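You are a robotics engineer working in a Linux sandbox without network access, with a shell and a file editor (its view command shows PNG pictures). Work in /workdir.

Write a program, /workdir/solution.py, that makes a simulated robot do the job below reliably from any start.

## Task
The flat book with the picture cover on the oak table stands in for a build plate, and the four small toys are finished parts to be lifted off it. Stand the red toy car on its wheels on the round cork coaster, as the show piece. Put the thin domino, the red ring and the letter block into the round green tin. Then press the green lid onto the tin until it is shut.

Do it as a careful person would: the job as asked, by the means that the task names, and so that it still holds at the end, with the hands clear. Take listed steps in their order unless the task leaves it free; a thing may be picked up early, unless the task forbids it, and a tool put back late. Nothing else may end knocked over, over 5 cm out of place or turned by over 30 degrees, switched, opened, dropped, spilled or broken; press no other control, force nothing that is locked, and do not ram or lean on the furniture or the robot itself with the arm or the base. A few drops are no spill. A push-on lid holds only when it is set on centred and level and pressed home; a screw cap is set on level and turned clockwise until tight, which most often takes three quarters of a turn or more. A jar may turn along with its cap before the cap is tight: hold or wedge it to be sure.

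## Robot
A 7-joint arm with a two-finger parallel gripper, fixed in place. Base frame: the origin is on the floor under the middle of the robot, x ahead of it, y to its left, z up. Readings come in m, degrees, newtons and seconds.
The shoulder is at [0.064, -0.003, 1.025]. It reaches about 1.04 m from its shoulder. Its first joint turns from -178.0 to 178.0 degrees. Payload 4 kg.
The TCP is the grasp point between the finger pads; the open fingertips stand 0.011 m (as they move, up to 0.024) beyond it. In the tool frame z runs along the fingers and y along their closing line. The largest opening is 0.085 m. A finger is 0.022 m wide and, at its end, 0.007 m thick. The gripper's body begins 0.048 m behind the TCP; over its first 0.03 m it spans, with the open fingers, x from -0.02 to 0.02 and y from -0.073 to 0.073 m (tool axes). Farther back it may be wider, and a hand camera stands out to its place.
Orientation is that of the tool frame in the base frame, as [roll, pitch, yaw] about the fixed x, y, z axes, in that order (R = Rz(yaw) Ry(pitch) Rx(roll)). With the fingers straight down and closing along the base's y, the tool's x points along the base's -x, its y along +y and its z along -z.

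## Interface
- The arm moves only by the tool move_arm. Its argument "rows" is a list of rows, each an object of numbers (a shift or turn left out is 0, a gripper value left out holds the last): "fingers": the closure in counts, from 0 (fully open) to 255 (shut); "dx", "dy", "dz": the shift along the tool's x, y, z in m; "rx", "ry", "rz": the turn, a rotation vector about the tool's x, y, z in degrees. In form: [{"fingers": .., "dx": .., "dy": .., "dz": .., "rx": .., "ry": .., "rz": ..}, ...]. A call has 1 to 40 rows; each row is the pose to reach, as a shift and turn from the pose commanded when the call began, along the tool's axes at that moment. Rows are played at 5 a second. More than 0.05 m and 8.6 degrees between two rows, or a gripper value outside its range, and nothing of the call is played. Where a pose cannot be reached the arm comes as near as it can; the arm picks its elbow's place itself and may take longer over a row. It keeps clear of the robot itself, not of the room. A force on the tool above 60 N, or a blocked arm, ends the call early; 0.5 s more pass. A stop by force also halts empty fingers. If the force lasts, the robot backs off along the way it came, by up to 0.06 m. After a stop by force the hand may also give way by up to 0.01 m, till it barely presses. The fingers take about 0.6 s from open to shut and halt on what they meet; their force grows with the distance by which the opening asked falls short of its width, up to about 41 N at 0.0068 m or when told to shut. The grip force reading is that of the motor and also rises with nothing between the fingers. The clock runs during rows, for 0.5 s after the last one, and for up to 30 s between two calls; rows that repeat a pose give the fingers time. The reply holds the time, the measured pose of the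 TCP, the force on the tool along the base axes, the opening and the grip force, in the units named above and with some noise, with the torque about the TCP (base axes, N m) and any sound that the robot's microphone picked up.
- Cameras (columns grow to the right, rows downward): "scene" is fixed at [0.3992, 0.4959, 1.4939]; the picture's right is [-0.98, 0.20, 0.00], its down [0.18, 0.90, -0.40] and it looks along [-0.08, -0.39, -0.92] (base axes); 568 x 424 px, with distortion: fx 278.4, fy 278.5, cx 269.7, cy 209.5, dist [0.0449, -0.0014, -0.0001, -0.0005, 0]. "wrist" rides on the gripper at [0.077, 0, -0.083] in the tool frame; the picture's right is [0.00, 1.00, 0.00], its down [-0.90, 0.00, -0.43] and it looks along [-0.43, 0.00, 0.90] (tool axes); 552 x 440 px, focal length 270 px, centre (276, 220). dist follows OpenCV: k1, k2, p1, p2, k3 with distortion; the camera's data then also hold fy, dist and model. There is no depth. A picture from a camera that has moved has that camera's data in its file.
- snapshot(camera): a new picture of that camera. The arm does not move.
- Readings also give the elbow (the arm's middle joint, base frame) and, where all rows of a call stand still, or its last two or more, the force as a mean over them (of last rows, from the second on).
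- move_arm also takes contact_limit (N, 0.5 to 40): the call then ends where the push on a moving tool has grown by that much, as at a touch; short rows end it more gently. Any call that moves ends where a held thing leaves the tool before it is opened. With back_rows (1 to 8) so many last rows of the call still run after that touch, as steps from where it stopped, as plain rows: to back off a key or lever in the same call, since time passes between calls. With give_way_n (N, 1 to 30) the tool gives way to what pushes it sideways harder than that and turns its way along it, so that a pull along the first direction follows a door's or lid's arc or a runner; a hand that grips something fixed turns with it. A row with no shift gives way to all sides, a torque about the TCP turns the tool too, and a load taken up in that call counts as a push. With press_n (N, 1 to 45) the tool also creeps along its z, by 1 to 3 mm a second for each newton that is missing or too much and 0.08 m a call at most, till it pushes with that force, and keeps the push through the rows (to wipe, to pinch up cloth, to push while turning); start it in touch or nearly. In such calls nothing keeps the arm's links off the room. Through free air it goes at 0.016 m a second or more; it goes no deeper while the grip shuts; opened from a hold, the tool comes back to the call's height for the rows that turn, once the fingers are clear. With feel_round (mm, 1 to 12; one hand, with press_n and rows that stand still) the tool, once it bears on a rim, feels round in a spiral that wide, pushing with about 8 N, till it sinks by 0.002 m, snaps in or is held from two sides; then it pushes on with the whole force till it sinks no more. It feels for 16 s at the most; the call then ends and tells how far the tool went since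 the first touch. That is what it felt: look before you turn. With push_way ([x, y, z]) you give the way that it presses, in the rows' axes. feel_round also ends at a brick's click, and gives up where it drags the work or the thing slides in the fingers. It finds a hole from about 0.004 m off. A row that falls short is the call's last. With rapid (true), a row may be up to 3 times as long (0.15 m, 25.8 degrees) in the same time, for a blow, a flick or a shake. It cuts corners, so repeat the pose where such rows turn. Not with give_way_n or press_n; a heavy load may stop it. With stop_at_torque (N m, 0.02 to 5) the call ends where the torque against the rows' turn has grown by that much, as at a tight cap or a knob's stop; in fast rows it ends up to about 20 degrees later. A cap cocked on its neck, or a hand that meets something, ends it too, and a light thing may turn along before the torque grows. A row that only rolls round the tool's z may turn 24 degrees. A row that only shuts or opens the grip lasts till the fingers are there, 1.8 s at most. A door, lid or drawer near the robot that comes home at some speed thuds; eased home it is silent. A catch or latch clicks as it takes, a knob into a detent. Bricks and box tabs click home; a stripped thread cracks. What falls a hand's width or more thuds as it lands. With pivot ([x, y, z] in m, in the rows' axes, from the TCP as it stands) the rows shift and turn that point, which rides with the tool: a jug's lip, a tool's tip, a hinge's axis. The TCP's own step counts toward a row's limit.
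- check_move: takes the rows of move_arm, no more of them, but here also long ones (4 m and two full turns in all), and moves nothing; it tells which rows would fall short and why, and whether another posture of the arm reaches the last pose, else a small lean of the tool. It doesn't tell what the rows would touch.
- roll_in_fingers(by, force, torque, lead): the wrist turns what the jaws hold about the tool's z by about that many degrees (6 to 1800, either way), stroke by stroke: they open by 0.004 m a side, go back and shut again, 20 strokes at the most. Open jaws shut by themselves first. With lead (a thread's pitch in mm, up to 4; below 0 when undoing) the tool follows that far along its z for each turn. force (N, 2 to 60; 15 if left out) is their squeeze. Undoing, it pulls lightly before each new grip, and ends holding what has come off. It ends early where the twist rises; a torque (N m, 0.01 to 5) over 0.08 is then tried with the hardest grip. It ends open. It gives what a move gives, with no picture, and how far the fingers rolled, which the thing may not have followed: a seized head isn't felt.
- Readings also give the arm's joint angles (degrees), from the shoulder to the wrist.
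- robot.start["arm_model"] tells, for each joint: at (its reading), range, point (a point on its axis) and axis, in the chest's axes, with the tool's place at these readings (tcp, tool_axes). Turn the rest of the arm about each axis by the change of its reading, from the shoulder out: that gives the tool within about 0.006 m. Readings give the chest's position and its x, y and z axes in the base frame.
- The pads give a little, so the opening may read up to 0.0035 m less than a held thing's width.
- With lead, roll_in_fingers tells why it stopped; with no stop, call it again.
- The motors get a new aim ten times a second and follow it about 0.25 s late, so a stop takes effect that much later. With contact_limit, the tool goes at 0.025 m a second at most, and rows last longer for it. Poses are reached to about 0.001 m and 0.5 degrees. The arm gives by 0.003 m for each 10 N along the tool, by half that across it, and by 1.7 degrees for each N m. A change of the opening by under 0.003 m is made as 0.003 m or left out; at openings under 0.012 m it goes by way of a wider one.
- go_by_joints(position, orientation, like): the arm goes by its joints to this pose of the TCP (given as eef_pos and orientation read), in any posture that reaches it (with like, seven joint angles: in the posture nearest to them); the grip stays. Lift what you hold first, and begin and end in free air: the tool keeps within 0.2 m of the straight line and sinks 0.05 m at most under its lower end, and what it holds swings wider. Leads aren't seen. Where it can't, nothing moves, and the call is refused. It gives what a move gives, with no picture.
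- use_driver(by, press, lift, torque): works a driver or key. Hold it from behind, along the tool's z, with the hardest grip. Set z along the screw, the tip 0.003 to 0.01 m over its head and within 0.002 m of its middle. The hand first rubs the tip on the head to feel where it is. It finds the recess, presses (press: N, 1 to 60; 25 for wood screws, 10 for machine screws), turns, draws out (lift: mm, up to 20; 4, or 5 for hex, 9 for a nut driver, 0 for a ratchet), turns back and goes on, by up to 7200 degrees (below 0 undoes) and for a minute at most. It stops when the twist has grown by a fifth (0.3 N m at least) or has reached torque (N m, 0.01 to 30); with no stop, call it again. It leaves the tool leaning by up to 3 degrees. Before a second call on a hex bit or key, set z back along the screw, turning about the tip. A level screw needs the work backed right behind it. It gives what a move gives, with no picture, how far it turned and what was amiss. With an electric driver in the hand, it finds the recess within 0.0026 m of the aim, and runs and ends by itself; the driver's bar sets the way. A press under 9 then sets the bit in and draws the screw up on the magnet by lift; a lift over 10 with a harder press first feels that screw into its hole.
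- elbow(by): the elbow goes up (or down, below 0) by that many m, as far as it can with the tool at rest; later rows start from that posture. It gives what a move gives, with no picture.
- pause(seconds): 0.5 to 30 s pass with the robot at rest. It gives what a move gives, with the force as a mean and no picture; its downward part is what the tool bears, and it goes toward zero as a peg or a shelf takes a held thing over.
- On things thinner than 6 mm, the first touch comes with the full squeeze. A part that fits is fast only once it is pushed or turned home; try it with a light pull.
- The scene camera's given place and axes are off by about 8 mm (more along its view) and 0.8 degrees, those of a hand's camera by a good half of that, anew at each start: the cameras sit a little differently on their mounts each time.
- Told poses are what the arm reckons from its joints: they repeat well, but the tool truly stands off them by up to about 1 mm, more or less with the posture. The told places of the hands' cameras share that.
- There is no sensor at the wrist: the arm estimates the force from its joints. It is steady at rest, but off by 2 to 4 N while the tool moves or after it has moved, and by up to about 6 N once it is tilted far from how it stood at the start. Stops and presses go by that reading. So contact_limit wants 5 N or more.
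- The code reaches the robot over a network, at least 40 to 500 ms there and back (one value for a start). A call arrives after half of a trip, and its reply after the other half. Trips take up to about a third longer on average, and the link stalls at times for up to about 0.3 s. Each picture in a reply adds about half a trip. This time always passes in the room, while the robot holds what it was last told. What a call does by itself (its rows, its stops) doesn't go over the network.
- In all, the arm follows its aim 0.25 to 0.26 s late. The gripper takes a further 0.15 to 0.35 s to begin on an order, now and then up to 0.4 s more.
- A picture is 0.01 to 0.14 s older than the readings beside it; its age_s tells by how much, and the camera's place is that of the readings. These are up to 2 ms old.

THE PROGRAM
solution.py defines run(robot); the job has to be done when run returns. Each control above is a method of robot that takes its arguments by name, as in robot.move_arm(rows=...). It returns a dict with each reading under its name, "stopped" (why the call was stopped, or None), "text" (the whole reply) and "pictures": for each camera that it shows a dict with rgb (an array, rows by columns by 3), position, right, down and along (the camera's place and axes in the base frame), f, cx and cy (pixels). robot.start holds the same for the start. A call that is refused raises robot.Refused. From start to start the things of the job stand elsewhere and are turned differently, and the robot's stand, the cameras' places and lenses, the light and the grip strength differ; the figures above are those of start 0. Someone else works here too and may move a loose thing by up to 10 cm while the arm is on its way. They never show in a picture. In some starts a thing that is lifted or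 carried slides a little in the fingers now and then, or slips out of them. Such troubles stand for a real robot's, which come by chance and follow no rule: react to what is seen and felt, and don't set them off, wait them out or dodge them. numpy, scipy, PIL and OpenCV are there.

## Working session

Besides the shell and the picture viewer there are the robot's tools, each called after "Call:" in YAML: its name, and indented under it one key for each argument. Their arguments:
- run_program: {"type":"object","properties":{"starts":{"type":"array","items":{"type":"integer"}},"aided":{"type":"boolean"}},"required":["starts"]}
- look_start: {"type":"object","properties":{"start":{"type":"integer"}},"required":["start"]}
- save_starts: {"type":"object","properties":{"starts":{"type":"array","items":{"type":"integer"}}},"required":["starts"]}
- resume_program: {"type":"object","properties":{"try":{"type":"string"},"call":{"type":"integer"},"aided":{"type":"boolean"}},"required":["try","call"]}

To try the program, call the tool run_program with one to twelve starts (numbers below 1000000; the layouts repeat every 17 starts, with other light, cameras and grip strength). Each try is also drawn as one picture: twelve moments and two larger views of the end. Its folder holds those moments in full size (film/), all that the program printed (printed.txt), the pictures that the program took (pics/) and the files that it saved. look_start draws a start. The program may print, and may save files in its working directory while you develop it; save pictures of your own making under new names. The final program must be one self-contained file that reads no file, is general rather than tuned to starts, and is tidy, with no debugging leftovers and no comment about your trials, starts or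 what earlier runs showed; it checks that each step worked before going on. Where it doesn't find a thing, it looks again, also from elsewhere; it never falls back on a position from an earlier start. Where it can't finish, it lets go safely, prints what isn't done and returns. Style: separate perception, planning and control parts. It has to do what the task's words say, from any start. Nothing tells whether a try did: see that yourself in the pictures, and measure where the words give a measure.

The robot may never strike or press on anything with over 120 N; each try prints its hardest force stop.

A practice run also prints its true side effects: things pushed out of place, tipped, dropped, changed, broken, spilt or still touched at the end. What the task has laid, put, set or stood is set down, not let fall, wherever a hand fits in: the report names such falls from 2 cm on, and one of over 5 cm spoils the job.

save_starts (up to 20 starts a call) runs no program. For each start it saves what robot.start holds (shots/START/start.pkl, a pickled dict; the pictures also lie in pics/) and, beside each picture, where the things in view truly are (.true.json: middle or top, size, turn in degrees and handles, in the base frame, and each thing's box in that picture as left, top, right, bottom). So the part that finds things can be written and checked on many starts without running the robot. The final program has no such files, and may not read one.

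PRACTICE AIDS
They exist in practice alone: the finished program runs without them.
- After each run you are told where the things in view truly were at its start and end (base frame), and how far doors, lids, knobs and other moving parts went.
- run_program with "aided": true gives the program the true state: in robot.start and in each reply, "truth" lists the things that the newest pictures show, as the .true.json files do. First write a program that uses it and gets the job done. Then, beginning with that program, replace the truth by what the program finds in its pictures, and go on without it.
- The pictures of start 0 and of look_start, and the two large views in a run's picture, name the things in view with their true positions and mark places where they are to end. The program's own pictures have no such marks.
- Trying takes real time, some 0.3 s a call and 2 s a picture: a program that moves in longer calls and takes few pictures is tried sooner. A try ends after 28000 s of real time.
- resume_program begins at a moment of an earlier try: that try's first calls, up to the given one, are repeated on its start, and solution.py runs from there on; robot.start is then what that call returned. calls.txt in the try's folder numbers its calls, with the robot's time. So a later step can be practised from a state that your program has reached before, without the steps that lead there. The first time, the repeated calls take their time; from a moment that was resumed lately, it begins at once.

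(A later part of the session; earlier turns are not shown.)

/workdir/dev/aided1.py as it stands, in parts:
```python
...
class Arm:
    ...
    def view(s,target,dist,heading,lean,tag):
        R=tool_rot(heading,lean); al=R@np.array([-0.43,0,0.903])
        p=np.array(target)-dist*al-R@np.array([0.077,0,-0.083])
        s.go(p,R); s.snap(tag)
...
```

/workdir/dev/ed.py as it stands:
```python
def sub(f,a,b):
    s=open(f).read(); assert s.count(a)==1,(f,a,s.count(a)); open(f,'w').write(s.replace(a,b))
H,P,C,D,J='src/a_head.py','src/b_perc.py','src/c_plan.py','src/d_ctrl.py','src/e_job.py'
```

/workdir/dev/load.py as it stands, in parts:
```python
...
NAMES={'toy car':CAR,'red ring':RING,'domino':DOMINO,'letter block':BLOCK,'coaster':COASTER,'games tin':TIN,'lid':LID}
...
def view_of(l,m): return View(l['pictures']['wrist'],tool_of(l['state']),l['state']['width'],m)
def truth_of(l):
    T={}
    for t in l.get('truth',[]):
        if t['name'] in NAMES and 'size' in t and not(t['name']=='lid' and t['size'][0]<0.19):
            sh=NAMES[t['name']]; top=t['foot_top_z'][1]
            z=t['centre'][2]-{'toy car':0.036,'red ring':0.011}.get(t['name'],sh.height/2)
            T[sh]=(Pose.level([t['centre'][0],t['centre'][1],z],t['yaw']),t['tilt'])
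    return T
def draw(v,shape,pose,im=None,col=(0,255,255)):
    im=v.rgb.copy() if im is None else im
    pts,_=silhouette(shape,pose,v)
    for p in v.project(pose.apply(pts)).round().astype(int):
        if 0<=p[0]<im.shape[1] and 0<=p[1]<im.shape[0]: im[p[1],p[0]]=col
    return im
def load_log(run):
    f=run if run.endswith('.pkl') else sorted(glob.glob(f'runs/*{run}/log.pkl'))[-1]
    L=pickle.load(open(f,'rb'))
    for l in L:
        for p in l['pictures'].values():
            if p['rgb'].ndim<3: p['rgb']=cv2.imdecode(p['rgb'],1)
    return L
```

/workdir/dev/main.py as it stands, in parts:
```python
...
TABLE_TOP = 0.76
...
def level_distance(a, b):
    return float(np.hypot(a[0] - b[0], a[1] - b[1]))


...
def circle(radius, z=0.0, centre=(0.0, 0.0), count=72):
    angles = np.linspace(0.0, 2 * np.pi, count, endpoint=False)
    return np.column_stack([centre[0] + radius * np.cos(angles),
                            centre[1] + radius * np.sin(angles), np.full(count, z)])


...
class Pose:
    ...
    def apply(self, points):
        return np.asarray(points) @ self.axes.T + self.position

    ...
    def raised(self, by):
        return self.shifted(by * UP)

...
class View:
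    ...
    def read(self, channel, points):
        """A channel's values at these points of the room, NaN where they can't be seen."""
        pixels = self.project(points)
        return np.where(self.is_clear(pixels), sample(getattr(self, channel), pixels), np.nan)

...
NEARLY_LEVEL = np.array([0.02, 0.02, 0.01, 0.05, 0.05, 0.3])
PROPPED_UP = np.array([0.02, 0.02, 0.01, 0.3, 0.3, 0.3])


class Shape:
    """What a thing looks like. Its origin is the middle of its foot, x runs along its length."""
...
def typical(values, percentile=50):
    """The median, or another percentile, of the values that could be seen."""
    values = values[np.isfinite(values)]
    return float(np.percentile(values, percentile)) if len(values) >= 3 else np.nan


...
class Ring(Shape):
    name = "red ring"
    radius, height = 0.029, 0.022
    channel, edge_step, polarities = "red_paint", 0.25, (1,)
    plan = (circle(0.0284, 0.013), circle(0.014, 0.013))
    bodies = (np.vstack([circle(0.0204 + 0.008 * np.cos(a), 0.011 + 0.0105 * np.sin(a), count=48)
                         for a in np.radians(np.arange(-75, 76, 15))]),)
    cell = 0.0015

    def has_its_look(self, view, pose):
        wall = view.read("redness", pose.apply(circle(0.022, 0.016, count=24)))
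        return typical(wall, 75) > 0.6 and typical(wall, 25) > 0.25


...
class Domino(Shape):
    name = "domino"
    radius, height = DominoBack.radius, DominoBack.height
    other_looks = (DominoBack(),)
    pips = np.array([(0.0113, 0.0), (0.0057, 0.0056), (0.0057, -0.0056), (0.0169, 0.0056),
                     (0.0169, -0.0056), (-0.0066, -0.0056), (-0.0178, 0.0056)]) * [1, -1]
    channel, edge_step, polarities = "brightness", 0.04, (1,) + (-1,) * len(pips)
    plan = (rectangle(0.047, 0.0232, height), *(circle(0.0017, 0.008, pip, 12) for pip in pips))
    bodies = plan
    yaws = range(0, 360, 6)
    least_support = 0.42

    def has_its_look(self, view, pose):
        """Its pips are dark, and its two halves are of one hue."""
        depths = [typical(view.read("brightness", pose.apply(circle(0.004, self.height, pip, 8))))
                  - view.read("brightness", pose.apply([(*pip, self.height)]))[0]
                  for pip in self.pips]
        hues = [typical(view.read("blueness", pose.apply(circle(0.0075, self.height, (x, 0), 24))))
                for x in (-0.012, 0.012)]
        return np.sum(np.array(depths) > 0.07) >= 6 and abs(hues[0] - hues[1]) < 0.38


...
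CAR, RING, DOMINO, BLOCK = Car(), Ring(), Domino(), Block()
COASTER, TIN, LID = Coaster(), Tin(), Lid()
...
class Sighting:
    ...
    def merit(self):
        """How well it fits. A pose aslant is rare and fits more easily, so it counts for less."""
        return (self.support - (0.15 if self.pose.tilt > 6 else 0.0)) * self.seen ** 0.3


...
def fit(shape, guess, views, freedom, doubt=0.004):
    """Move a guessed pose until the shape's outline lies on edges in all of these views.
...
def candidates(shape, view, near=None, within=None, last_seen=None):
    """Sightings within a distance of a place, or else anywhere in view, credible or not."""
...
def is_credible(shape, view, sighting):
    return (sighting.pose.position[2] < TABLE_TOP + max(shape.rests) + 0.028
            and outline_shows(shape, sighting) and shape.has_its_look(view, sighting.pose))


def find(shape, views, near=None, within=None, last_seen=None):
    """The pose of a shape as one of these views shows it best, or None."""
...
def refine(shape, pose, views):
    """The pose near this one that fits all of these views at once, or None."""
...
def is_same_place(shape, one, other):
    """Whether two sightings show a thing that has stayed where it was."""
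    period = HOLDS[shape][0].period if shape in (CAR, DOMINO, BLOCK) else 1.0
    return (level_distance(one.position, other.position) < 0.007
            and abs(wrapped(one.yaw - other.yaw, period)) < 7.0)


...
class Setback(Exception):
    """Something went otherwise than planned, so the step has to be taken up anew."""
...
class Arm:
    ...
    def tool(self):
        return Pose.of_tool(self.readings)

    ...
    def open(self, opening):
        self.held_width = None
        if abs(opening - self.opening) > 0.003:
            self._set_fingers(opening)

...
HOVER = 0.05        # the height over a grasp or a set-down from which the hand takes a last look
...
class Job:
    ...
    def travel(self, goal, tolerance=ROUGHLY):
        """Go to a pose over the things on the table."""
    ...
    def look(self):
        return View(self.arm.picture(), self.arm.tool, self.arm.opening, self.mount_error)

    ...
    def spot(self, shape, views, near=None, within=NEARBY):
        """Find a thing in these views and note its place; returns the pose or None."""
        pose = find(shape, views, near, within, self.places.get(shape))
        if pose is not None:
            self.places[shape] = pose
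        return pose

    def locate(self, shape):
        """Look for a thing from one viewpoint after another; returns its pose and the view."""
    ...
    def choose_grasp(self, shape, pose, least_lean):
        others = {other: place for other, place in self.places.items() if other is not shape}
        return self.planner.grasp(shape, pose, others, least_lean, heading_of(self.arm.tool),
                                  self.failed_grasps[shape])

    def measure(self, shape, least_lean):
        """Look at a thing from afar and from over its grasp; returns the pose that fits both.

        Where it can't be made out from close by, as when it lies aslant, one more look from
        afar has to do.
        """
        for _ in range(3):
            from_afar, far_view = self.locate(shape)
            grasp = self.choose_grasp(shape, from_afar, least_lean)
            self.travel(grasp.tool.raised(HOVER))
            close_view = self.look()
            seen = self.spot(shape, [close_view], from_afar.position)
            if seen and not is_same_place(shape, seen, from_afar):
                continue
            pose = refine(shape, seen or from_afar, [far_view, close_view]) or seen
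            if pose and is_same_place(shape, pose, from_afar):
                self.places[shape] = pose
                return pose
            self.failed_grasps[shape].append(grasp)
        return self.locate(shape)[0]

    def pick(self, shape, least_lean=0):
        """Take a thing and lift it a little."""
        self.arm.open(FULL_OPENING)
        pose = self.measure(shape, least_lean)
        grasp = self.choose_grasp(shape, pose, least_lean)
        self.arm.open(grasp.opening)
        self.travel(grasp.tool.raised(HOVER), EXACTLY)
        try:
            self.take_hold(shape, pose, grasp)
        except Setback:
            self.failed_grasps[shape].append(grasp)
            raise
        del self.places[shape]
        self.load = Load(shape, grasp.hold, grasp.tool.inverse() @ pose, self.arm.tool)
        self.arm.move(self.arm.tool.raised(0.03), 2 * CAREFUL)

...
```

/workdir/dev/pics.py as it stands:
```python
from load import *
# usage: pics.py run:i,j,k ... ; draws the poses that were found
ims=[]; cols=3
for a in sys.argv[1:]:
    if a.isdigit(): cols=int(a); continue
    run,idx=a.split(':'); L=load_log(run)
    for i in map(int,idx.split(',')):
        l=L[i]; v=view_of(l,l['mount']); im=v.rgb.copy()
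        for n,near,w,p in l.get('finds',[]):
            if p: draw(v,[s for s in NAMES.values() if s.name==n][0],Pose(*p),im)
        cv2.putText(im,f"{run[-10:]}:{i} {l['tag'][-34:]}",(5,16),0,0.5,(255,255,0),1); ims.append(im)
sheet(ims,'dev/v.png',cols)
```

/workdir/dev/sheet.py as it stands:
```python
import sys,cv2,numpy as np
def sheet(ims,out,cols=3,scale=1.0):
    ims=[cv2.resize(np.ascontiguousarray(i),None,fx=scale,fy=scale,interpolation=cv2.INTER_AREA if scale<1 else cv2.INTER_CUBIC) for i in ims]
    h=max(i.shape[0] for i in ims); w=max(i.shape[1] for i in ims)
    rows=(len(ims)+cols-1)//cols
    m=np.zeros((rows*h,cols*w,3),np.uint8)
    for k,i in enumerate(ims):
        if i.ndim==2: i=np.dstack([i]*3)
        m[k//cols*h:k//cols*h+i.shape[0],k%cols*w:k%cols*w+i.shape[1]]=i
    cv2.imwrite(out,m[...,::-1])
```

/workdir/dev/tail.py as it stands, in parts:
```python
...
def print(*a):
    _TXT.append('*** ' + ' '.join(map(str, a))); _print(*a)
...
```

Call:
run_program:
  starts: [64,52,54,56,59,62,65,67]
  aided: true

```text
start 64: the program ran to its end; ended at 618 s after 367 calls; force stops 0; side effects: rings red was dropped, not set down; red ring was let fall 5 cm into its place; picture: runs/029_start64/film.png
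truly, at the start (base frame, m): toy car middle [0.38, 0.225, 0.811], turned 90.0 degrees; coaster middle [0.455, 0.659, 0.763], turned 29.0 degrees; red ring middle [0.475, 0.31, 0.786], turned 90.0 degrees; games tin middle [0.453, 0.018, 0.802], turned 2.0 degrees; letter block middle [0.475, 0.19, 0.792], turned 90.0 degrees; domino middle [0.38, 0.335, 0.779], turned 90.0 degrees; front axle of the toy car middle [0.38, 0.261, 0.791], turned to -0.0 degrees (shut 0.0, open 360.0); rear axle of the toy car middle [0.38, 0.189, 0.791], turned to -0.0 degrees (shut 0.0, open 360.0); book middle [0.43, 0.26, 0.767], turned 90.0 degrees
truly, at the end (base frame, m): toy car middle [0.455, 0.659, 0.802], turned -101.0 degrees; coaster middle [0.455, 0.659, 0.763], turned 29.0 degrees; red ring middle [0.466, 0.185, 0.82], turned 25.0 degrees; games tin middle [0.453, 0.018, 0.802], turned 2.0 degrees; letter block middle [0.475, 0.19, 0.792], turned 90.0 degrees; domino middle [0.498, 0.019, 0.768], turned 92.0 degrees; lid middle [0.67, 0.06, 0.777], turned 90.0 degrees; book middle [0.43, 0.26, 0.767], turned 90.0 degrees; teaspoon middle [0.64, -0.14, 0.767], turned 170.0 degrees
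truly, parts that move: front axle of the toy car turns from 0 (shut) to 360 (open) degrees: -0 at the start, -0 to 194.9 on the way, 187.5 at the end; rear axle of the toy car turns from 0 (shut) to 360 (open) degrees: -0 at the start, -0 to 17.3 on the way, 10.9 at the end; remote power key slides from 0 (shut) to 2 (open) mm: -0 at the start, -0 to -0 on the way, -0 at the end; remote louder key slides from 0 (shut) to 2 (open) mm: -0 at the start, -0 to -0 on the way, -0 at the end; remote channel key slides from 0 (shut) to 2 (open) mm: -0 at the start, -0 to -0 on the way, -0 at the end; remote mute key slides from 0 (shut) to 2 (open) mm: -0 at the start, -0 to -0 on the way, -0 at the end; remote quieter key slides from 0 (shut) to 2 (open) mm: -0 at the start, -0 to -0 on the way, -0 at the end; left table drawer slides from 0 (shut) to 330 (open) mm: 0 at the start, 0 to 0 on the way, 0 at the end
DROP toy car [0.402 0.359 0.825]
Setback: let go for practice.
DROP domino [0.432 0.19  0.866]
Setback: let go for practice.
DROP red ring [0.464 0.186 0.867]
Setback: let go for practice.
Setback: the arm can't reach there.
Setback: something is in the way of the fingers at the red ring.
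Setback: the arm was stopped (stopped in row 2: the held thing left the tool; the commanded pose is now the measured one).
Setback: the arm was stopped (stopped in row 2: the held thing left the tool; the commanded pose is now the measured one).
Setback: the arm was stopped (stopped in row 3: the held thing left the tool; the commanded pose is now the measured one).
Not done: putting the red ring into the tin; putting the letter block into the tin; shutting the tin.
The red ring slipped from the fingers and lies where it fell.

start 52: the program ran to its end; ended at 444 s after 265 calls; force stops 0; side effects: none; picture: runs/029_start52/film.png
truly, at the start (base frame, m): toy car middle [0.38, 0.225, 0.811], turned 90.0 degrees; coaster middle [0.463, 0.464, 0.763], turned 130.0 degrees; red ring middle [0.475, 0.31, 0.786], turned 90.0 degrees; games tin middle [0.405, -0.222, 0.802], turned -120.0 degrees; letter block middle [0.475, 0.19, 0.792], turned 90.0 degrees; domino middle [0.38, 0.335, 0.779], turned 90.0 degrees; front axle of the toy car middle [0.38, 0.261, 0.791], turned to -0.0 degrees (shut 0.0, open 360.0); rear axle of the toy car middle [0.38, 0.189, 0.791], turned to -0.0 degrees (shut 0.0, open 360.0); book middle [0.43, 0.26, 0.767], turned 90.0 degrees
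truly, at the end (base frame, m): toy car middle [0.463, 0.464, 0.802], turned 94.0 degrees; coaster middle [0.463, 0.464, 0.763], turned 130.0 degrees; games tin middle [0.405, -0.222, 0.802], turned -120.0 degrees; book middle [0.43, 0.26, 0.767], turned 90.0 degrees; teaspoon middle [0.64, -0.14, 0.767], turned 170.0 degrees; rear axle of the toy car middle [0.466, 0.428, 0.782], turned to -27.8 degrees (shut 0.0, open 360.0)
truly, parts that move: front axle of the toy car turns from 0 (shut) to 360 (open) degrees: -0 at the start, -0 to 47.3 on the way, 27.2 at the end; rear axle of the toy car turns from 0 (shut) to 360 (open) degrees: -0 at the start, -40.2 to 0.4 on the way, -27.8 at the end; kettle lid turns from 0 (shut) to 82 (open) degrees: -0 at the start, -0 to -0 on the way, -0 at the end; remote louder key slides from 0 (shut) to 2 (open) mm: -0 at the start, -0 to -0 on the way, -0 at the end; remote power key slides from 0 (shut) to 2 (open) mm: -0 at the start, -0 to -0 on the way, -0 at the end; remote channel key slides from 0 (shut) to 2 (open) mm: -0 at the start, -0 to -0 on the way, -0 at the end; remote quieter key slides from 0 (shut) to 2 (open) mm: -0 at the start, -0 to -0 on the way, -0 at the end; remote mute key slides from 0 (shut) to 2 (open) mm: -0 at the start, -0 to -0 on the way, -0 at the end
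DROP toy car [0.452 0.329 0.825]
Setback: let go for practice.
DROP domino [0.386 0.29  0.864]
Setback: let go for practice.
DROP red ring [0.433 0.    0.867]
Setback: let go for practice.
DROP letter block [0.459 0.128 0.863]
Setback: let go for practice.
DROP lid [ 0.6   -0.014  0.865]
Setback: let go for practice.
Done: the car stands on the coaster, and the toys are in the shut tin.

start 54: the program ran to its end; ended at 467 s after 260 calls; force stops 0; side effects: teaspoon tipped; teaspoon was pushed out of place; picture: runs/029_start54/film.png
truly, at the start (base frame, m): toy car middle [0.43, 0.275, 0.811], turned 90.0 degrees; coaster middle [0.418, 0.52, 0.763], turned 57.0 degrees; red ring middle [0.525, 0.36, 0.786], turned 90.0 degrees; games tin middle [0.423, -0.11, 0.802], turned -8.0 degrees; letter block middle [0.525, 0.24, 0.792], turned 90.0 degrees; domino middle [0.43, 0.385, 0.779], turned 90.0 degrees; mug middle [0.7, -0.21, 0.807], turned -120.0 degrees; teaspoon middle [0.69, -0.09, 0.767], turned 170.0 degrees; mug middle [0.7, -0.37, 0.807], turned -70.0 degrees
truly, at the end (base frame, m): toy car middle [0.419, 0.52, 0.802], turned 100.0 degrees; coaster middle [0.418, 0.52, 0.763], turned 57.0 degrees; games tin middle [0.424, -0.11, 0.802], turned -8.0 degrees; lid middle [0.424, -0.11, 0.848], turned 61.0 degrees; book middle [0.48, 0.31, 0.767], turned 90.0 degrees; teaspoon middle [0.621, -0.092, 0.768], turned -22.0 degrees
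truly, parts that move: kettle lid turns from 0 (shut) to 82 (open) degrees: -0 at the start, -0 to -0 on the way, -0 at the end; rear axle of the toy car turns from 0 (shut) to 360 (open) degrees: -0 at the start, -0.5 to 3.6 on the way, 2.5 at the end; front axle of the toy car turns from 0 (shut) to 360 (open) degrees: -0 at the start, -0.9 to 0.8 on the way, -0.4 at the end; remote power key slides from 0 (shut) to 2 (open) mm: -0 at the start, -0 to -0 on the way, -0 at the end; right table drawer slides from 0 (shut) to 330 (open) mm: 0 at the start, 0 to 0 on the way, 0 at the end; left table drawer slides from 0 (shut) to 330 (open) mm: 0 at the start, 0 to 0 on the way, 0 at the end
DROP toy car [0.435 0.353 0.824]
Setback: let go for practice.
DROP domino [0.448 0.14  0.866]
Setback: let go for practice.
DROP red ring [0.501 0.263 0.866]
Setback: let go for practice.
DROP letter block [0.502 0.176 0.863]
Setback: let go for practice.
DROP lid [0.613 0.03  0.865]
Setback: let go for practice.
Done: the car stands on the coaster, and the toys are in the shut tin.

start 56: the program ran to its end; ended at 582 s after 301 calls; force stops 0; side effects: none; picture: runs/029_start56/film.png
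truly, at the start (base frame, m): toy car middle [0.48, 0.225, 0.811], turned 90.0 degrees; coaster middle [0.72, 0.473, 0.763], turned -113.0 degrees; red ring middle [0.575, 0.31, 0.786], turned 90.0 degrees; games tin middle [0.497, -0.116, 0.802], turned -125.0 degrees; letter block middle [0.575, 0.19, 0.792], turned 90.0 degrees; domino middle [0.48, 0.335, 0.779], turned 90.0 degrees; teaspoon middle [0.74, -0.14, 0.767], turned 170.0 degrees; mug middle [0.75, -0.26, 0.807], turned -120.0 degrees
truly, at the end (base frame, m): toy car middle [0.72, 0.472, 0.802], turned 51.0 degrees; coaster middle [0.72, 0.473, 0.763], turned -114.0 degrees; games tin middle [0.498, -0.116, 0.802], turned -125.0 degrees; book middle [0.53, 0.26, 0.767], turned 90.0 degrees; lid middle [0.498, -0.116, 0.848], turned 67.0 degrees
truly, parts that move: rear axle of the toy car turns from 0 (shut) to 360 (open) degrees: -0 at the start, -26.8 to 8.5 on the way, -26.8 at the end; front axle of the toy car turns from 0 (shut) to 360 (open) degrees: -0 at the start, -0 to 55 on the way, 41.8 at the end; remote power key slides from 0 (shut) to 2 (open) mm: -0 at the start, -0 to -0 on the way, -0 at the end; remote louder key slides from 0 (shut) to 2 (open) mm: -0 at the start, -0 to -0 on the way, -0 at the end; remote quieter key slides from 0 (shut) to 2 (open) mm: -0 at the start, -0 to -0 on the way, -0 at the end; remote channel key slides from 0 (shut) to 2 (open) mm: -0 at the start, -0 to -0 on the way, -0 at the end; right table drawer slides from 0 (shut) to 330 (open) mm: 0 at the start, 0 to 0 on the way, 0 at the end; left table drawer slides from 0 (shut) to 330 (open) mm: 0 at the start, 0 to 0 on the way, 0 at the end
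DROP toy car [0.53  0.271 0.825]
Setback: let go for practice.
DROP domino [0.484 0.301 0.864]
Setback: let go for practice.
Setback: the thing slipped out of the fingers.
DROP red ring [0.566 0.265 0.865]
Setback: let go for practice.
DROP letter block [0.526 0.036 0.866]
Setback: let go for practice.
DROP lid [ 0.67  -0.005  0.865]
Setback: let go for practice.
Done: the car stands on the coaster, and the toys are in the shut tin.

start 59: the program ran to its end; ended at 458 s after 251 calls; force stops 0; side effects: none; picture: runs/029_start59/film.png
truly, at the start (base frame, m): toy car middle [0.43, 0.225, 0.811], turned 90.0 degrees; coaster middle [0.535, 0.717, 0.763], turned -177.0 degrees; red ring middle [0.525, 0.31, 0.786], turned 90.0 degrees; games tin middle [0.447, -0.143, 0.802], turned -18.0 degrees; letter block middle [0.525, 0.19, 0.792], turned 90.0 degrees; domino middle [0.43, 0.335, 0.779], turned 90.0 degrees; rear axle of the toy car middle [0.43, 0.189, 0.791], turned to -0.0 degrees (shut 0.0, open 360.0); front axle of the toy car middle [0.43, 0.261, 0.791], turned to -0.0 degrees (shut 0.0, open 360.0); teaspoon middle [0.69, -0.14, 0.767], turned 170.0 degrees; lid middle [0.72, 0.06, 0.777], turned 90.0 degrees; book middle [0.48, 0.26, 0.767], turned 90.0 degrees; right table drawer middle [0.51, -0.1, 0.65], slid to 0.0 (shut 0.0, open 0.33); mug middle [0.7, -0.26, 0.807], turned -120.0 degrees
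truly, at the end (base frame, m): toy car middle [0.534, 0.715, 0.802], turned 62.0 degrees; coaster middle [0.535, 0.717, 0.763], turned -177.0 degrees; games tin middle [0.448, -0.143, 0.802], turned -18.0 degrees; book middle [0.48, 0.26, 0.767], turned 90.0 degrees; lid middle [0.448, -0.143, 0.848], turned 58.0 degrees; teaspoon middle [0.69, -0.14, 0.767], turned 170.0 degrees
truly, parts that move: rear axle of the toy car turns from 0 (shut) to 360 (open) degrees: -0 at the start, -0 to 9.3 on the way, 9.1 at the end; front axle of the toy car turns from 0 (shut) to 360 (open) degrees: -0 at the start, -0 to 9 on the way, 6.7 at the end; right table drawer slides from 0 (shut) to 330 (open) mm: 0 at the start, 0 to 0 on the way, 0 at the end; remote power key slides from 0 (shut) to 2 (open) mm: -0 at the start, -0 to -0 on the way, -0 at the end; remote louder key slides from 0 (shut) to 2 (open) mm: -0 at the start, -0 to -0 on the way, -0 at the end; left table drawer slides from 0 (shut) to 330 (open) mm: 0 at the start, 0 to 0 on the way, 0 at the end; remote channel key slides from 0 (shut) to 2 (open) mm: -0 at the start, -0 to -0 on the way, -0 at the end; remote quieter key slides from 0 (shut) to 2 (open) mm: -0 at the start, -0 to -0 on the way, -0 at the end
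DROP toy car [0.474 0.548 0.826]
Setback: let go for practice.
DROP domino [0.466 0.035 0.867]
Setback: let go for practice.
DROP red ring [0.471 0.042 0.868]
Setback: let go for practice.
DROP letter block [0.478 0.042 0.865]
Setback: let go for practice.
DROP lid [ 0.575 -0.047  0.865]
Setback: let go for practice.
Done: the car stands on the coaster, and the toys are in the shut tin.

start 62: the program ran to its end; ended at 528 s after 300 calls; force stops 0; side effects: none; picture: runs/029_start62/film.png
truly, at the start (base frame, m): toy car middle [0.48, 0.225, 0.811], turned 90.0 degrees; coaster middle [0.507, 0.603, 0.763], turned -169.0 degrees; red ring middle [0.575, 0.31, 0.786], turned 90.0 degrees; games tin middle [0.493, -0.058, 0.802], turned -155.0 degrees; letter block middle [0.575, 0.19, 0.792], turned 90.0 degrees; domino middle [0.48, 0.335, 0.779], turned 90.0 degrees; front axle of the toy car middle [0.48, 0.261, 0.791], turned to -0.0 degrees (shut 0.0, open 360.0); rear axle of the toy car middle [0.48, 0.189, 0.791], turned to -0.0 degrees (shut 0.0, open 360.0); book middle [0.53, 0.26, 0.767], turned 90.0 degrees
truly, at the end (base frame, m): toy car middle [0.507, 0.602, 0.802], turned 85.0 degrees; coaster middle [0.507, 0.603, 0.763], turned -169.0 degrees; games tin middle [0.572, -0.056, 0.802], turned -155.0 degrees; lid middle [0.572, -0.056, 0.848], turned 79.0 degrees; book middle [0.53, 0.26, 0.767], turned 90.0 degrees
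truly, parts that move: front axle of the toy car turns from 0 (shut) to 360 (open) degrees: -0 at the start, -0 to 1.2 on the way, 0.8 at the end; rear axle of the toy car turns from 0 (shut) to 360 (open) degrees: -0 at the start, -2.2 to 0.1 on the way, -2.2 at the end; remote power key slides from 0 (shut) to 2 (open) mm: -0 at the start, -0 to -0 on the way, -0 at the end; remote louder key slides from 0 (shut) to 2 (open) mm: -0 at the start, -0 to -0 on the way, -0 at the end; right table drawer slides from 0 (shut) to 330 (open) mm: 0 at the start, 0 to 0 on the way, 0 at the end; left table drawer slides from 0 (shut) to 330 (open) mm: 0 at the start, 0 to 0 on the way, 0 at the end; remote channel key slides from 0 (shut) to 2 (open) mm: -0 at the start, -0 to -0 on the way, -0 at the end; remote quieter key slides from 0 (shut) to 2 (open) mm: -0 at the start, -0 to -0 on the way, -0 at the end
DROP toy car [0.486 0.338 0.824]
Setback: let go for practice.
DROP domino [0.518 0.075 0.867]
Setback: let go for practice.
DROP red ring [0.573 0.284 0.866]
Setback: let go for practice.
DROP letter block [0.566 0.104 0.864]
Setback: let go for practice.
Setback: something is in the way of the fingers at the letter block.
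Setback: the fingers did not catch the letter block.
DROP lid [0.746 0.046 0.863]
Setback: let go for practice.
Done: the car stands on the coaster, and the toys are in the shut tin.

start 65: the program ran to its end; ended at 485 s after 258 calls; force stops 0; side effects: none; picture: runs/029_start65/film.png
truly, at the start (base frame, m): toy car middle [0.48, 0.225, 0.811], turned 90.0 degrees; coaster middle [0.562, 0.661, 0.763], turned -102.0 degrees; red ring middle [0.575, 0.31, 0.786], turned 90.0 degrees; games tin middle [0.471, -0.077, 0.802], turned 20.0 degrees; letter block middle [0.575, 0.19, 0.792], turned 90.0 degrees; domino middle [0.48, 0.335, 0.779], turned 90.0 degrees; rear axle of the toy car middle [0.48, 0.189, 0.791], turned to -0.0 degrees (shut 0.0, open 360.0); front axle of the toy car middle [0.48, 0.261, 0.791], turned to -0.0 degrees (shut 0.0, open 360.0); book middle [0.53, 0.26, 0.767], turned 90.0 degrees; teaspoon middle [0.74, -0.14, 0.767], turned 170.0 degrees
truly, at the end (base frame, m): toy car middle [0.562, 0.66, 0.802], turned 63.0 degrees; coaster middle [0.562, 0.661, 0.763], turned -102.0 degrees; games tin middle [0.472, -0.077, 0.802], turned 20.0 degrees; lid middle [0.472, -0.077, 0.848], turned 73.0 degrees; book middle [0.53, 0.26, 0.767], turned 90.0 degrees
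truly, parts that move: rear axle of the toy car turns from 0 (shut) to 360 (open) degrees: -0 at the start, -11.3 to 0.7 on the way, -11.3 at the end; front axle of the toy car turns from 0 (shut) to 360 (open) degrees: -0 at the start, -0 to 13 on the way, 9.1 at the end; remote power key slides from 0 (shut) to 2 (open) mm: -0 at the start, -0 to -0 on the way, -0 at the end; right table drawer slides from 0 (shut) to 330 (open) mm: 0 at the start, 0 to 0 on the way, 0 at the end; left table drawer slides from 0 (shut) to 330 (open) mm: 0 at the start, 0 to 0 on the way, 0 at the end; remote channel key slides from 0 (shut) to 2 (open) mm: -0 at the start, -0 to -0 on the way, -0 at the end; remote louder key slides from 0 (shut) to 2 (open) mm: -0 at the start, -0 to -0 on the way, -0 at the end; remote quieter key slides from 0 (shut) to 2 (open) mm: -0 at the start, -0 to -0 on the way, -0 at the end
DROP toy car [0.485 0.286 0.825]
Setback: let go for practice.
DROP domino [0.496 0.181 0.865]
Setback: let go for practice.
DROP red ring [0.529 0.168 0.866]
Setback: let go for practice.
DROP letter block [0.555 0.144 0.864]
Setback: let go for practice.
DROP lid [0.736 0.045 0.864]
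Setback: let go for practice.
Done: the car stands on the coaster, and the toys are in the shut tin.

start 67: the program ran to its end; ended at 481 s after 261 calls; force stops 0; side effects: none; picture: runs/029_start67/film.png
truly, at the start (base frame, m): toy car middle [0.48, 0.275, 0.811], turned 90.0 degrees; coaster middle [0.714, 0.499, 0.763], turned -142.0 degrees; red ring middle [0.575, 0.36, 0.786], turned 90.0 degrees; games tin middle [0.482, -0.152, 0.802], turned -1.0 degrees; letter block middle [0.575, 0.24, 0.792], turned 90.0 degrees; domino middle [0.48, 0.385, 0.779], turned 90.0 degrees
truly, at the end (base frame, m): toy car middle [0.713, 0.499, 0.802], turned 48.0 degrees; coaster middle [0.714, 0.499, 0.763], turned -142.0 degrees; games tin middle [0.483, -0.152, 0.802], turned -1.0 degrees; book middle [0.53, 0.31, 0.767], turned 90.0 degrees; lid middle [0.483, -0.152, 0.848], turned 56.0 degrees; teaspoon middle [0.74, -0.09, 0.767], turned 170.0 degrees
truly, parts that move: rear axle of the toy car turns from 0 (shut) to 360 (open) degrees: -0 at the start, -153.2 to 0.4 on the way, -153.2 at the end; front axle of the toy car turns from 0 (shut) to 360 (open) degrees: -0 at the start, -120 to 20.8 on the way, -116.8 at the end; left table drawer slides from 0 (shut) to 330 (open) mm: 0 at the start, 0 to 0 on the way, 0 at the end; right table drawer slides from 0 (shut) to 330 (open) mm: 0 at the start, 0 to 0 on the way, 0 at the end; remote power key slides from 0 (shut) to 2 (open) mm: -0 at the start, -0 to -0 on the way, -0 at the end; remote louder key slides from 0 (shut) to 2 (open) mm: -0 at the start, -0 to -0 on the way, -0 at the end; remote quieter key slides from 0 (shut) to 2 (open) mm: -0 at the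 start, -0 to -0 on the way, -0 at the end; remote channel key slides from 0 (shut) to 2 (open) mm: -0 at the start, -0 to -0 on the way, -0 at the end
DROP toy car [0.528 0.32  0.825]
Setback: let go for practice.
DROP domino [ 0.514 -0.008  0.867]
Setback: let go for practice.
DROP red ring [0.556 0.263 0.867]
Setback: let go for practice.
DROP letter block [0.523 0.06  0.866]
Setback: let go for practice.
DROP lid [ 0.616 -0.032  0.865]
Setback: let go for practice.
Done: the car stands on the coaster, and the toys are in the shut tin.
```

```bash
cd /workdir && grep -A400 'DROP red' runs/029_start64/log.txt | grep 'find red\|fit2\|\*\*\*' | cut -c1-140 | head -24; python - <<'E'
import sys; sys.path.insert(0,'dev')
from load import *
L=load_log('029_start54'); last=None
for i,l in enumerate(L):
    for t in l['truth']:
        if t['name']=='teaspoon' and (last is None or np.linalg.norm(np.array(t['centre'])-last)>0.003): last=np.array(t['centre']); print(i,l['tag'],t['centre'],t.get('yaw'),t.get('tilt'))
E
grep -A12 'DROP lid' runs/029_start54/log.txt | grep 'PIC\|DROP\|find' | cut -c1-120;  grep -A8 'DROP red' runs/029_start64/log.txt | grep PIC
```

```text
*** DROP red ring [0.464 0.186 0.867]
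*** Setback: let go for practice.
   find red ring None TRUE [0.466, 0.185, 0.809] 25.0 0 (0.1s)
   find red ring [0.4781, 0.1988, 0.763] yaw 19.5 tilt 0.0 err [12.1, 13.8, -46.0] tyaw 25.0 ttilt 0 (0.1s)
   find red ring None TRUE [0.466, 0.185, 0.809] 25.0 0 (0.1s)
   find red ring None TRUE [0.466, 0.185, 0.809] 25.0 0 (0.1s)
   find red ring None TRUE [0.466, 0.185, 0.809] 25.0 0 (0.1s)
   find red ring None TRUE [0.466, 0.185, 0.809] 25.0 0 (0.1s)
   find red ring None TRUE [0.466, 0.185, 0.809] 25.0 0 (0.1s)
   find red ring None TRUE [0.466, 0.185, 0.809] 25.0 0 (0.1s)
   find red ring None TRUE [0.466, 0.185, 0.809] 25.0 0 (0.1s)
   find red ring None TRUE [0.466, 0.185, 0.809] 25.0 0 (0.1s)
   find red ring None TRUE [0.466, 0.185, 0.809] 25.0 0 (0.0s)
   find red ring None TRUE [0.466, 0.185, 0.809] 25.0 0 (0.1s)
   find red ring None TRUE [0.466, 0.185, 0.809] 25.0 0 (0.1s)
   find red ring None TRUE [0.466, 0.185, 0.809] 25.0 0 (0.0s)
   find red ring None TRUE [0.466, 0.185, 0.809] 25.0 0 (0.0s)
   find red ring None TRUE [0.466, 0.185, 0.809] 25.0 0 (0.0s)
   find red ring None TRUE [0.466, 0.185, 0.809] 25.0 0 (0.1s)
   find red ring [0.6502, -0.4091, 0.7769] yaw 0.1 tilt 0.0 err [184.2, -594.1, -32.1] tyaw 25.0 ttilt 0 (0.1s)
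   find red ring None TRUE [0.466, 0.185, 0.809] 25.0 0 (0.0s)
   fit2 red ring None UNREFINED TRUE [0.466, 0.185, 0.809] 25.0 0
   find red ring None TRUE [0.466, 0.185, 0.809] 25.0 0 (0.1s)
   find red ring [0.6475, -0.4093, 0.7857] yaw 0.6 tilt 0.0 err [181.5, -594.3, -23.3] tyaw 25.0 ttilt 0 (0.2s)
0 survey>look_from [0.69, -0.09, 0.767] 170.0 0
57 shut_tin>locate:lid>look_from [0.622, -0.091, 0.768] -24.0 176
*** DROP lid [0.613 0.03  0.865]
PIC 57 shut_tin>locate:lid>look_from
   find lid [0.6138, 0.0266, 0.7598] yaw -0.6 tilt 0.0 err [0.8, 0.6, -0.2] tyaw 81.0 ttilt 0 (0.2s)
PIC 58 shut_tin>locate:tin>look_from
   find tin [0.4245, -0.1102, 0.7599] yaw -5.7 tilt 0.0 err [1.5, -0.2, 0.4] tyaw -8.0 ttilt 0 (0.2s)
PIC 30 is_stowed:ring>locate:ring>look_from
```

```bash
cd /workdir && grep -A600 'DROP red' runs/029_start64/log.txt | grep -B1 'find red ring \[\|straddle\|pick:ring n\|\*\*\*' | grep -v '^--' | cut -c1-165 | sed -n 3,40p; python dev/pics.py 4 029_start64:30,31,47,48
```

```text
*** Setback: let go for practice.
PIC 31 is_stowed:ring>locate:ring>look_from
   find red ring [0.4781, 0.1988, 0.763] yaw 19.5 tilt 0.0 err [12.1, 13.8, -46.0] tyaw 25.0 ttilt 0 (0.1s)
PIC 48 stow:ring>pick:ring>measure:ring>locate:ring>look_from
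   find red ring [0.6502, -0.4091, 0.7769] yaw 0.1 tilt 0.0 err [184.2, -594.1, -32.1] tyaw 25.0 ttilt 0 (0.1s)
PIC 51 stow:ring>pick:ring>measure:ring>locate:ring>look_from
   find red ring [0.6475, -0.4093, 0.7857] yaw 0.6 tilt 0.0 err [181.5, -594.3, -23.3] tyaw 25.0 ttilt 0 (0.2s)
PIC 54 stow:ring>pick:ring>measure:ring>locate:ring>look_from
   find red ring [0.6485, -0.4095, 0.794] yaw 0.9 tilt 0.0 err [182.5, -594.5, -15.0] tyaw 25.0 ttilt 0 (0.1s)
PIC 57 stow:ring>pick:ring>measure:ring>locate:ring>look_from
   find red ring [0.651, -0.4104, 0.7806] yaw 0.6 tilt 0.0 err [185.0, -595.4, -28.4] tyaw 25.0 ttilt 0 (0.1s)
 348.3 stow:ring>pick:ring n2  p=[0.574, -0.4168, 0.9645] h=5.6 t=40.1 F=[0.1, -1.8, -1.4] w=0.0784 ['mean force: [-0.05, -1.79, -1.35]']
 354.4 stow:ring>pick:ring>travel n2  p=[0.6441, -0.4167, 0.8417] h=-20.1 t=4.4 F=[0.1, -3.7, 0.3] w=0.0772 
*** Setback: the arm can't reach there.
PIC 59 is_stowed:ring>locate:ring>look_from
   find red ring [0.6543, -0.4029, 0.7902] yaw -4.2 tilt 0.0 err [188.3, -587.9, -18.8] tyaw 25.0 ttilt 0 (0.1s)
PIC 67 stow:ring>pick:ring>measure:ring>locate:ring>look_from
   find red ring [0.6557, -0.4008, 0.7904] yaw -11.1 tilt 0.0 err [189.7, -585.8, -18.6] tyaw 25.0 ttilt 0 (0.2s)
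PIC 70 stow:ring>pick:ring>measure:ring>locate:ring>look_from
   find red ring [0.6545, -0.4049, 0.7781] yaw -1.9 tilt 0.0 err [188.5, -589.9, -30.9] tyaw 25.0 ttilt 0 (0.1s)
PIC 73 stow:ring>pick:ring>measure:ring>locate:ring>look_from
   find red ring [0.6546, -0.4037, 0.7883] yaw -7.8 tilt 0.0 err [188.6, -588.7, -20.7] tyaw 25.0 ttilt 0 (0.1s)
PIC 76 stow:ring>pick:ring>measure:ring>locate:ring>look_from
   find red ring [0.6555, -0.4039, 0.7941] yaw -11.3 tilt 0.0 err [189.5, -588.9, -14.9] tyaw 25.0 ttilt 0 (0.1s)
 418.3 stow:ring>pick:ring n2  p=[0.5807, -0.4118, 0.9598] h=5.8 t=40.0 F=[-0.5, -1.4, -3.7] w=0.078 ['mean force: [-0.52, -1.46, -3.74]']
 424.2 stow:ring>pick:ring>travel n2  p=[0.655, -0.4019, 0.8687] h=-64.1 t=10.0 F=[-3.5, -1.0, 5.2] w=0.0792 
 425.8 stow:ring>pick:ring>take_hold:ring>straddle n11 contact_limit=8 p=[0.6555, -0.403, 0.8582] h=-64.1 t=10.5 F=[-1.6, -3.6, -1.2] w=0.0796 ["stopped in row 5: th
 427.1 stow:ring>pick:ring>take_hold:ring>straddle n3  p=[0.6533, -0.401, 0.8628] h=-64.2 t=9.6 F=[-0.3, -1.4, -6.9] w=0.0796 
 428.2 stow:ring>pick:ring>take_hold:ring>straddle n2  p=[0.6555, -0.402, 0.8655] h=-64.1 t=9.8 F=[-0.7, 0.6, -7.5] w=0.0796 
 429.3 stow:ring>pick:ring>take_hold:ring>straddle n2  p=[0.6544, -0.4023, 0.8645] h=-64.1 t=10.3 F=[-0.4, 1.9, -6.8] w=0.0796 
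*** Setback: something is in the way of the fingers at the red ring.
PIC 78 is_stowed:ring>locate:ring>look_from
   find red ring [0.6538, -0.4031, 0.7953] yaw -5.7 tilt 0.0 err [187.8, -588.1, -13.7] tyaw 25.0 ttilt 0 (0.1s)
PIC 81 stow:ring>pick:ring>measure:ring>locate:ring>look_from
   find red ring [0.6574, -0.4033, 0.7794] yaw 0.6 tilt 0.0 err [191.4, -588.3, -29.6] tyaw 25.0 ttilt 0 (0.1s)
PIC 84 stow:ring>pick:ring>measure:ring>locate:ring>look_from
   find red ring [0.658, -0.4031, 0.7896] yaw 2.5 tilt 0.0 err [192.0, -588.1, -19.4] tyaw 25.0 ttilt 0 (0.1s)
PIC 87 stow:ring>pick:ring>measure:ring>locate:ring>look_from
```

View /workdir/dev/v.png

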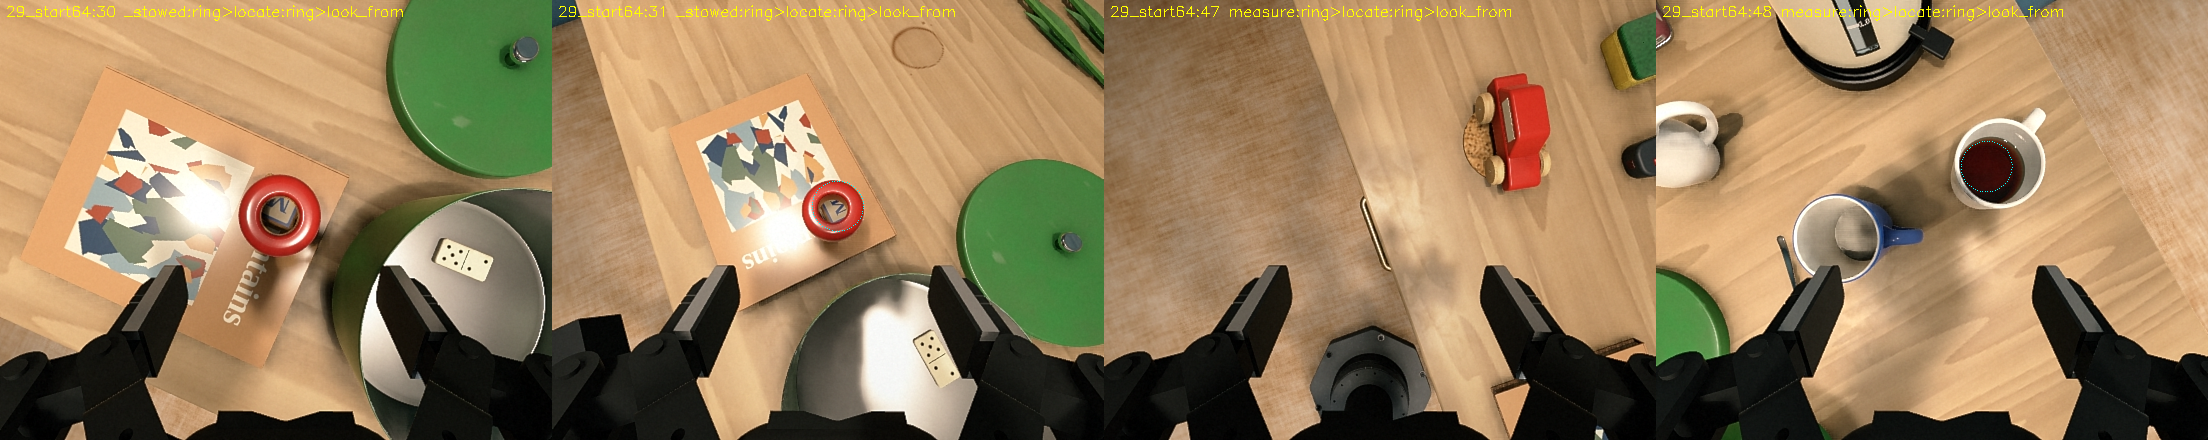

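```bash
cd /workdir && cat > dev/t23.py <<'E'
from load import *
from multiprocessing import Pool
def feat(v,p):
    wall=p.apply(circle(0.022,0.016,count=24)); hole=p.apply(np.vstack([circle(r,0.011,count=12) for r in (0.003,0.007)]))
    return [round(x,2) for x in (typical(v.read('red_light',wall),75)-v.usual_brightness, typical(v.read('redness',wall),75)-typical(v.read('redness',hole),15),typical(v.read('redness',wall),75))]
def work(f):
    L=load_log(f); out=[]
    for i,l in enumerate(L):
        T=truth_of(l)
        for n,near,w,p in l.get('finds',[]):
            if n=='red ring' and p and RING in T:
                v=view_of(l,l['mount']); p=Pose(*p)
                out.append((level_distance(p.position,T[RING][0].position)<0.03,*feat(v,p),f[5:-8],i,l['tag'][-22:]))
    return out
if __name__=='__main__':
    R=sum(Pool(2).map(work,sorted(glob.glob('runs/02[2-9]_*/log.pkl'))),[])
    R=[r for r in R if 'survey' not in r[-1]]
    for t in (True,False): print(t,sum(r[0]==t for r in R),np.nanpercentile([r[1:4] for r in R if r[0]==t],[0,2,10,50,90,100],axis=0).T)
    for r in R:
        if r[0] and (r[1]<-0.45 or r[2]<0.3): print(*r)
E
python dev/t23.py
```

```text
True 171 [[-0.65  -0.196 -0.02   0.17   0.32   0.45 ]
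 [ 0.7    0.72   0.81   0.97   1.13   1.24 ]
 [ 0.69   0.724  0.88   1.08   1.3    1.39 ]]
False 25 [[-0.92   -0.9104 -0.836  -0.81   -0.8    -0.8   ]
 [-0.01   -0.01    0.02    0.06    0.086   0.12  ]
 [ 1.01    1.0148  1.24    1.26    1.296   1.32  ]]
True -0.65 0.85 0.91 028_start66 40 ck:ring>has_moved:ring
```

```bash
cd /workdir && python - <<'E'
import sys; sys.path.insert(0,'dev')
from ed import *
sub(P,'''        wall = view.read("redness", pose.apply(circle(0.022, 0.016, count=24)))
        return typical(wall, 75) > 0.6 and typical(wall, 25) > 0.25
''','''        """Its wall is red all round, and its hole is not."""
        wall = view.read("redness", pose.apply(circle(0.022, 0.016, count=24)))
        hole = view.read("redness", pose.apply(np.vstack([circle(r, 0.011, count=12)
                                                          for r in (0.003, 0.007)])))
        return typical(wall, 75) > max(0.6, typical(hole, 15) + 0.4) and typical(wall, 25) > 0.25
''')
sub(P,"""                         for a in np.radians(np.arange(-75, 76, 15))]),)
""","""                         for a in np.radians(np.arange(-75, 76, 15))]),)
    rests = (0.008, PERCHED)
""")
sub(P,"""    yaws = range(0, 360, 6)
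""","""    yaws = range(0, 360, 6)
    rests = (0.008, PERCHED)
""")
sub(P,"""PROPPED_UP = np.array([0.02, 0.02, 0.01, 0.3, 0.3, 0.3])
""","""PROPPED_UP = np.array([0.02, 0.02, 0.01, 0.3, 0.3, 0.3])

PERCHED = 0.045     # about how high over the table a toy lies that has fallen onto another
""")
sub(P,'''        """How well it fits. A pose aslant is rare and fits more easily, so it counts for less."""
        return (self.support - (0.15 if self.pose.tilt > 6 else 0.0)) * self.seen ** 0.3
''','''        """How well it fits. A pose aslant or up on something is rare, so it counts for less."""
        is_rare = self.pose.tilt > 6 or self.pose.position[2] > TABLE_TOP + 0.025
        return (self.support - 0.15 * is_rare) * self.seen ** 0.3
''')
s=open(J).read()
a=s.index("    def measure(self"); b=s.index("    def pick(self")
s=s[:a]+'''    def measure(self, shape, least_lean):
        """Look at a thing from afar and from over its grasp; returns the pose that fits both.

        Where it can't be made out from close by, as when it lies aslant, the hand stays higher.
        """
        for hover in HOVER * np.array([1, 1, 2, 2, 3, 3]):
            from_afar, far_view = self.locate(shape)
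            grasp = self.choose_grasp(shape, from_afar, least_lean)
            self.travel(grasp.tool.raised(hover))
            close_view = self.look()
            seen = self.spot(shape, [close_view], from_afar.position)
            pose = refine(shape, seen or from_afar, [far_view, close_view]) or seen
            if pose and is_same_place(shape, pose, from_afar):
                self.places[shape] = pose
                return pose
            if seen is None:
                self.failed_grasps[shape].append(grasp)
        raise Setback(f"the {shape.name} can't be made out from close by")

'''+s[b:]
open(J,'w').write(s)
E
cat > dev/t24.py <<'E'
from load import *
from multiprocessing import Pool
def work(f):
    L=load_log(f); out=[]; last={}; done=[]; n=0
    for i,l in enumerate(L):
        T=truth_of(l); last.update(T)
        if 'look_from' not in l['tag'] or i<6: continue
        t=np.array(l['state']['eef_pos'])
        if any(np.linalg.norm(t-d)<0.04 for d in done): continue
        done.append(t); n+=1
        v=view_of(l,l['mount'])
        for name,sh in NAMES.items():
            p=find(sh,[v])
            if p is not None and sh in last and (level_distance(p.position,last[sh][0].position)>0.012 or abs(p.position[2]-last[sh][0].position[2])>0.02):
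                out.append((f[5:-8],i,name,p.position.round(3),round(p.tilt),((p.position-last[sh][0].position)*1000).round()))
    return n,out
if __name__=='__main__':
    R=Pool(2).map(work,[f'runs/{r}/log.pkl' for r in ('025_start53','025_start55','025_start58','029_start64')])
    print([r[0] for r in R])
    for r in R:
        for o in r[1]: print(*o)
E
time python dev/t24.py
```

```text
[26, 29, 25, 31]
025_start55 17 letter block [0.525 0.12  0.762] 0 [  0. -20. -13.]
025_start55 40 toy car [0.378 0.396 0.77 ] 0 [  9. -55.   4.]
029_start64 64 games tin [ 0.825 -0.394  0.76 ] 0 [ 372. -412.    1.]
real	3m44.974s
user	6m45.410s
sys	0m4.706s
```

```bash
cd /workdir && cat > dev/t25.py <<'E'
from load import *
ims=[]
for run,i,sh in (('029_start64',64,TIN),('025_start55',40,CAR),('025_start55',17,BLOCK)):
    l=load_log(run)[i]; v=view_of(l,l['mount']); p=find(sh,[v]); ims.append(draw(v,sh,p))
    print([(round(c.support,2),round(c.seen,2)) for c in candidates(sh,v) if is_credible(sh,v,c)])
sheet(ims,'dev/v.png',3)
E
python dev/t25.py
```

```text
[(0.66, np.float64(0.4))]
[(0.53, np.float64(0.89)), (0.53, np.float64(0.92))]
[(0.71, np.float64(0.94))]
```

View /workdir/dev/v.png

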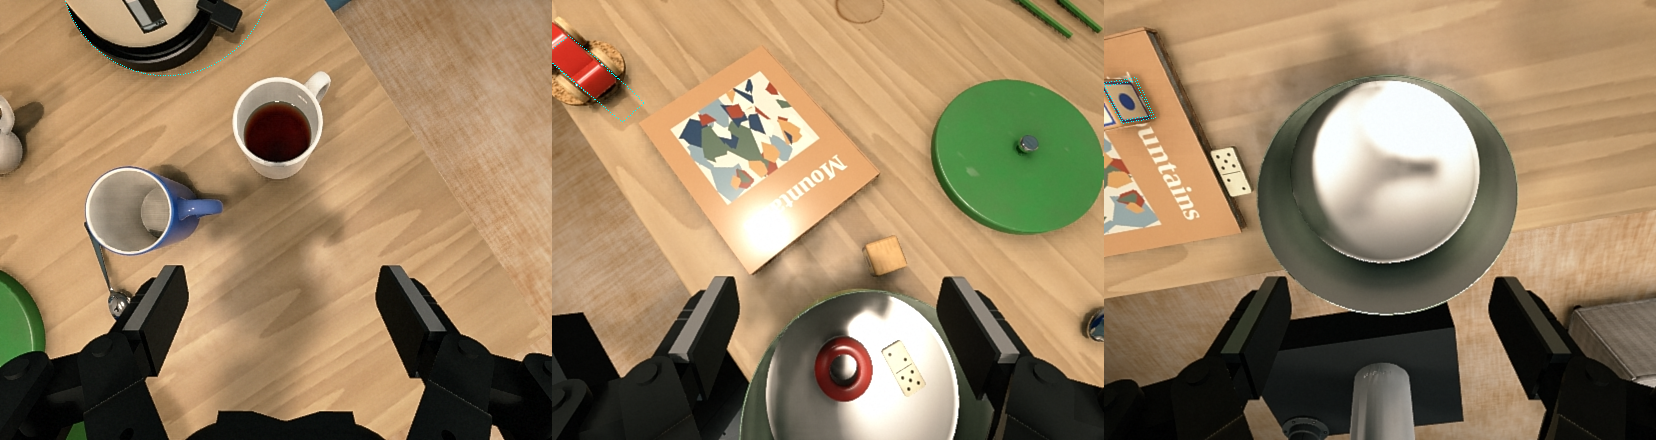

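```bash
cd /workdir && cat > dev/t26.py <<'E'
from load import *
from multiprocessing import Pool
def work(f):
    L=load_log(f); out=[]
    for i,l in enumerate(L):
        for n,near,w,p in l.get('finds',[]):
            if n=='tin' and p and 'survey' not in l['tag']:
                v=view_of(l,l['mount'])
                s=fit(TIN,Pose(*p),[v],TIN.freedom,0.005); out.append((round(s.support,2),round(s.seen,2),f[5:-8],i,l['tag'][-25:]))
    return out
if __name__=='__main__':
    R=sum(Pool(2).map(work,sorted(glob.glob('runs/02[2-9]_*/log.pkl'))),[])
    print(len(R),np.percentile([r[:2] for r in R],[1,5,25,50],axis=0).T)
    for r in sorted(R)[:8]: print(*r)
E
python dev/t26.py
```

```text
291 [[0.894 0.93  0.98  1.   ]
 [0.44  0.51  0.6   0.87 ]]
0.62 0.58 022_start36 15 stow:domino>approach:tin
0.65 0.52 029_start62 48 ck>locate:block>look_from
0.84 0.81 022_start36 22 :tin>locate:tin>look_from
0.9 0.87 022_start36 28 ck>locate:block>look_from
0.91 0.86 029_start56 52 lock>locate:tin>look_from
0.92 0.87 029_start56 61 _tin>locate:tin>look_from
0.92 0.95 028_start66 81 _tin>locate:tin>look_from
0.93 0.52 028_start66 74 stow:block>approach:tin
```

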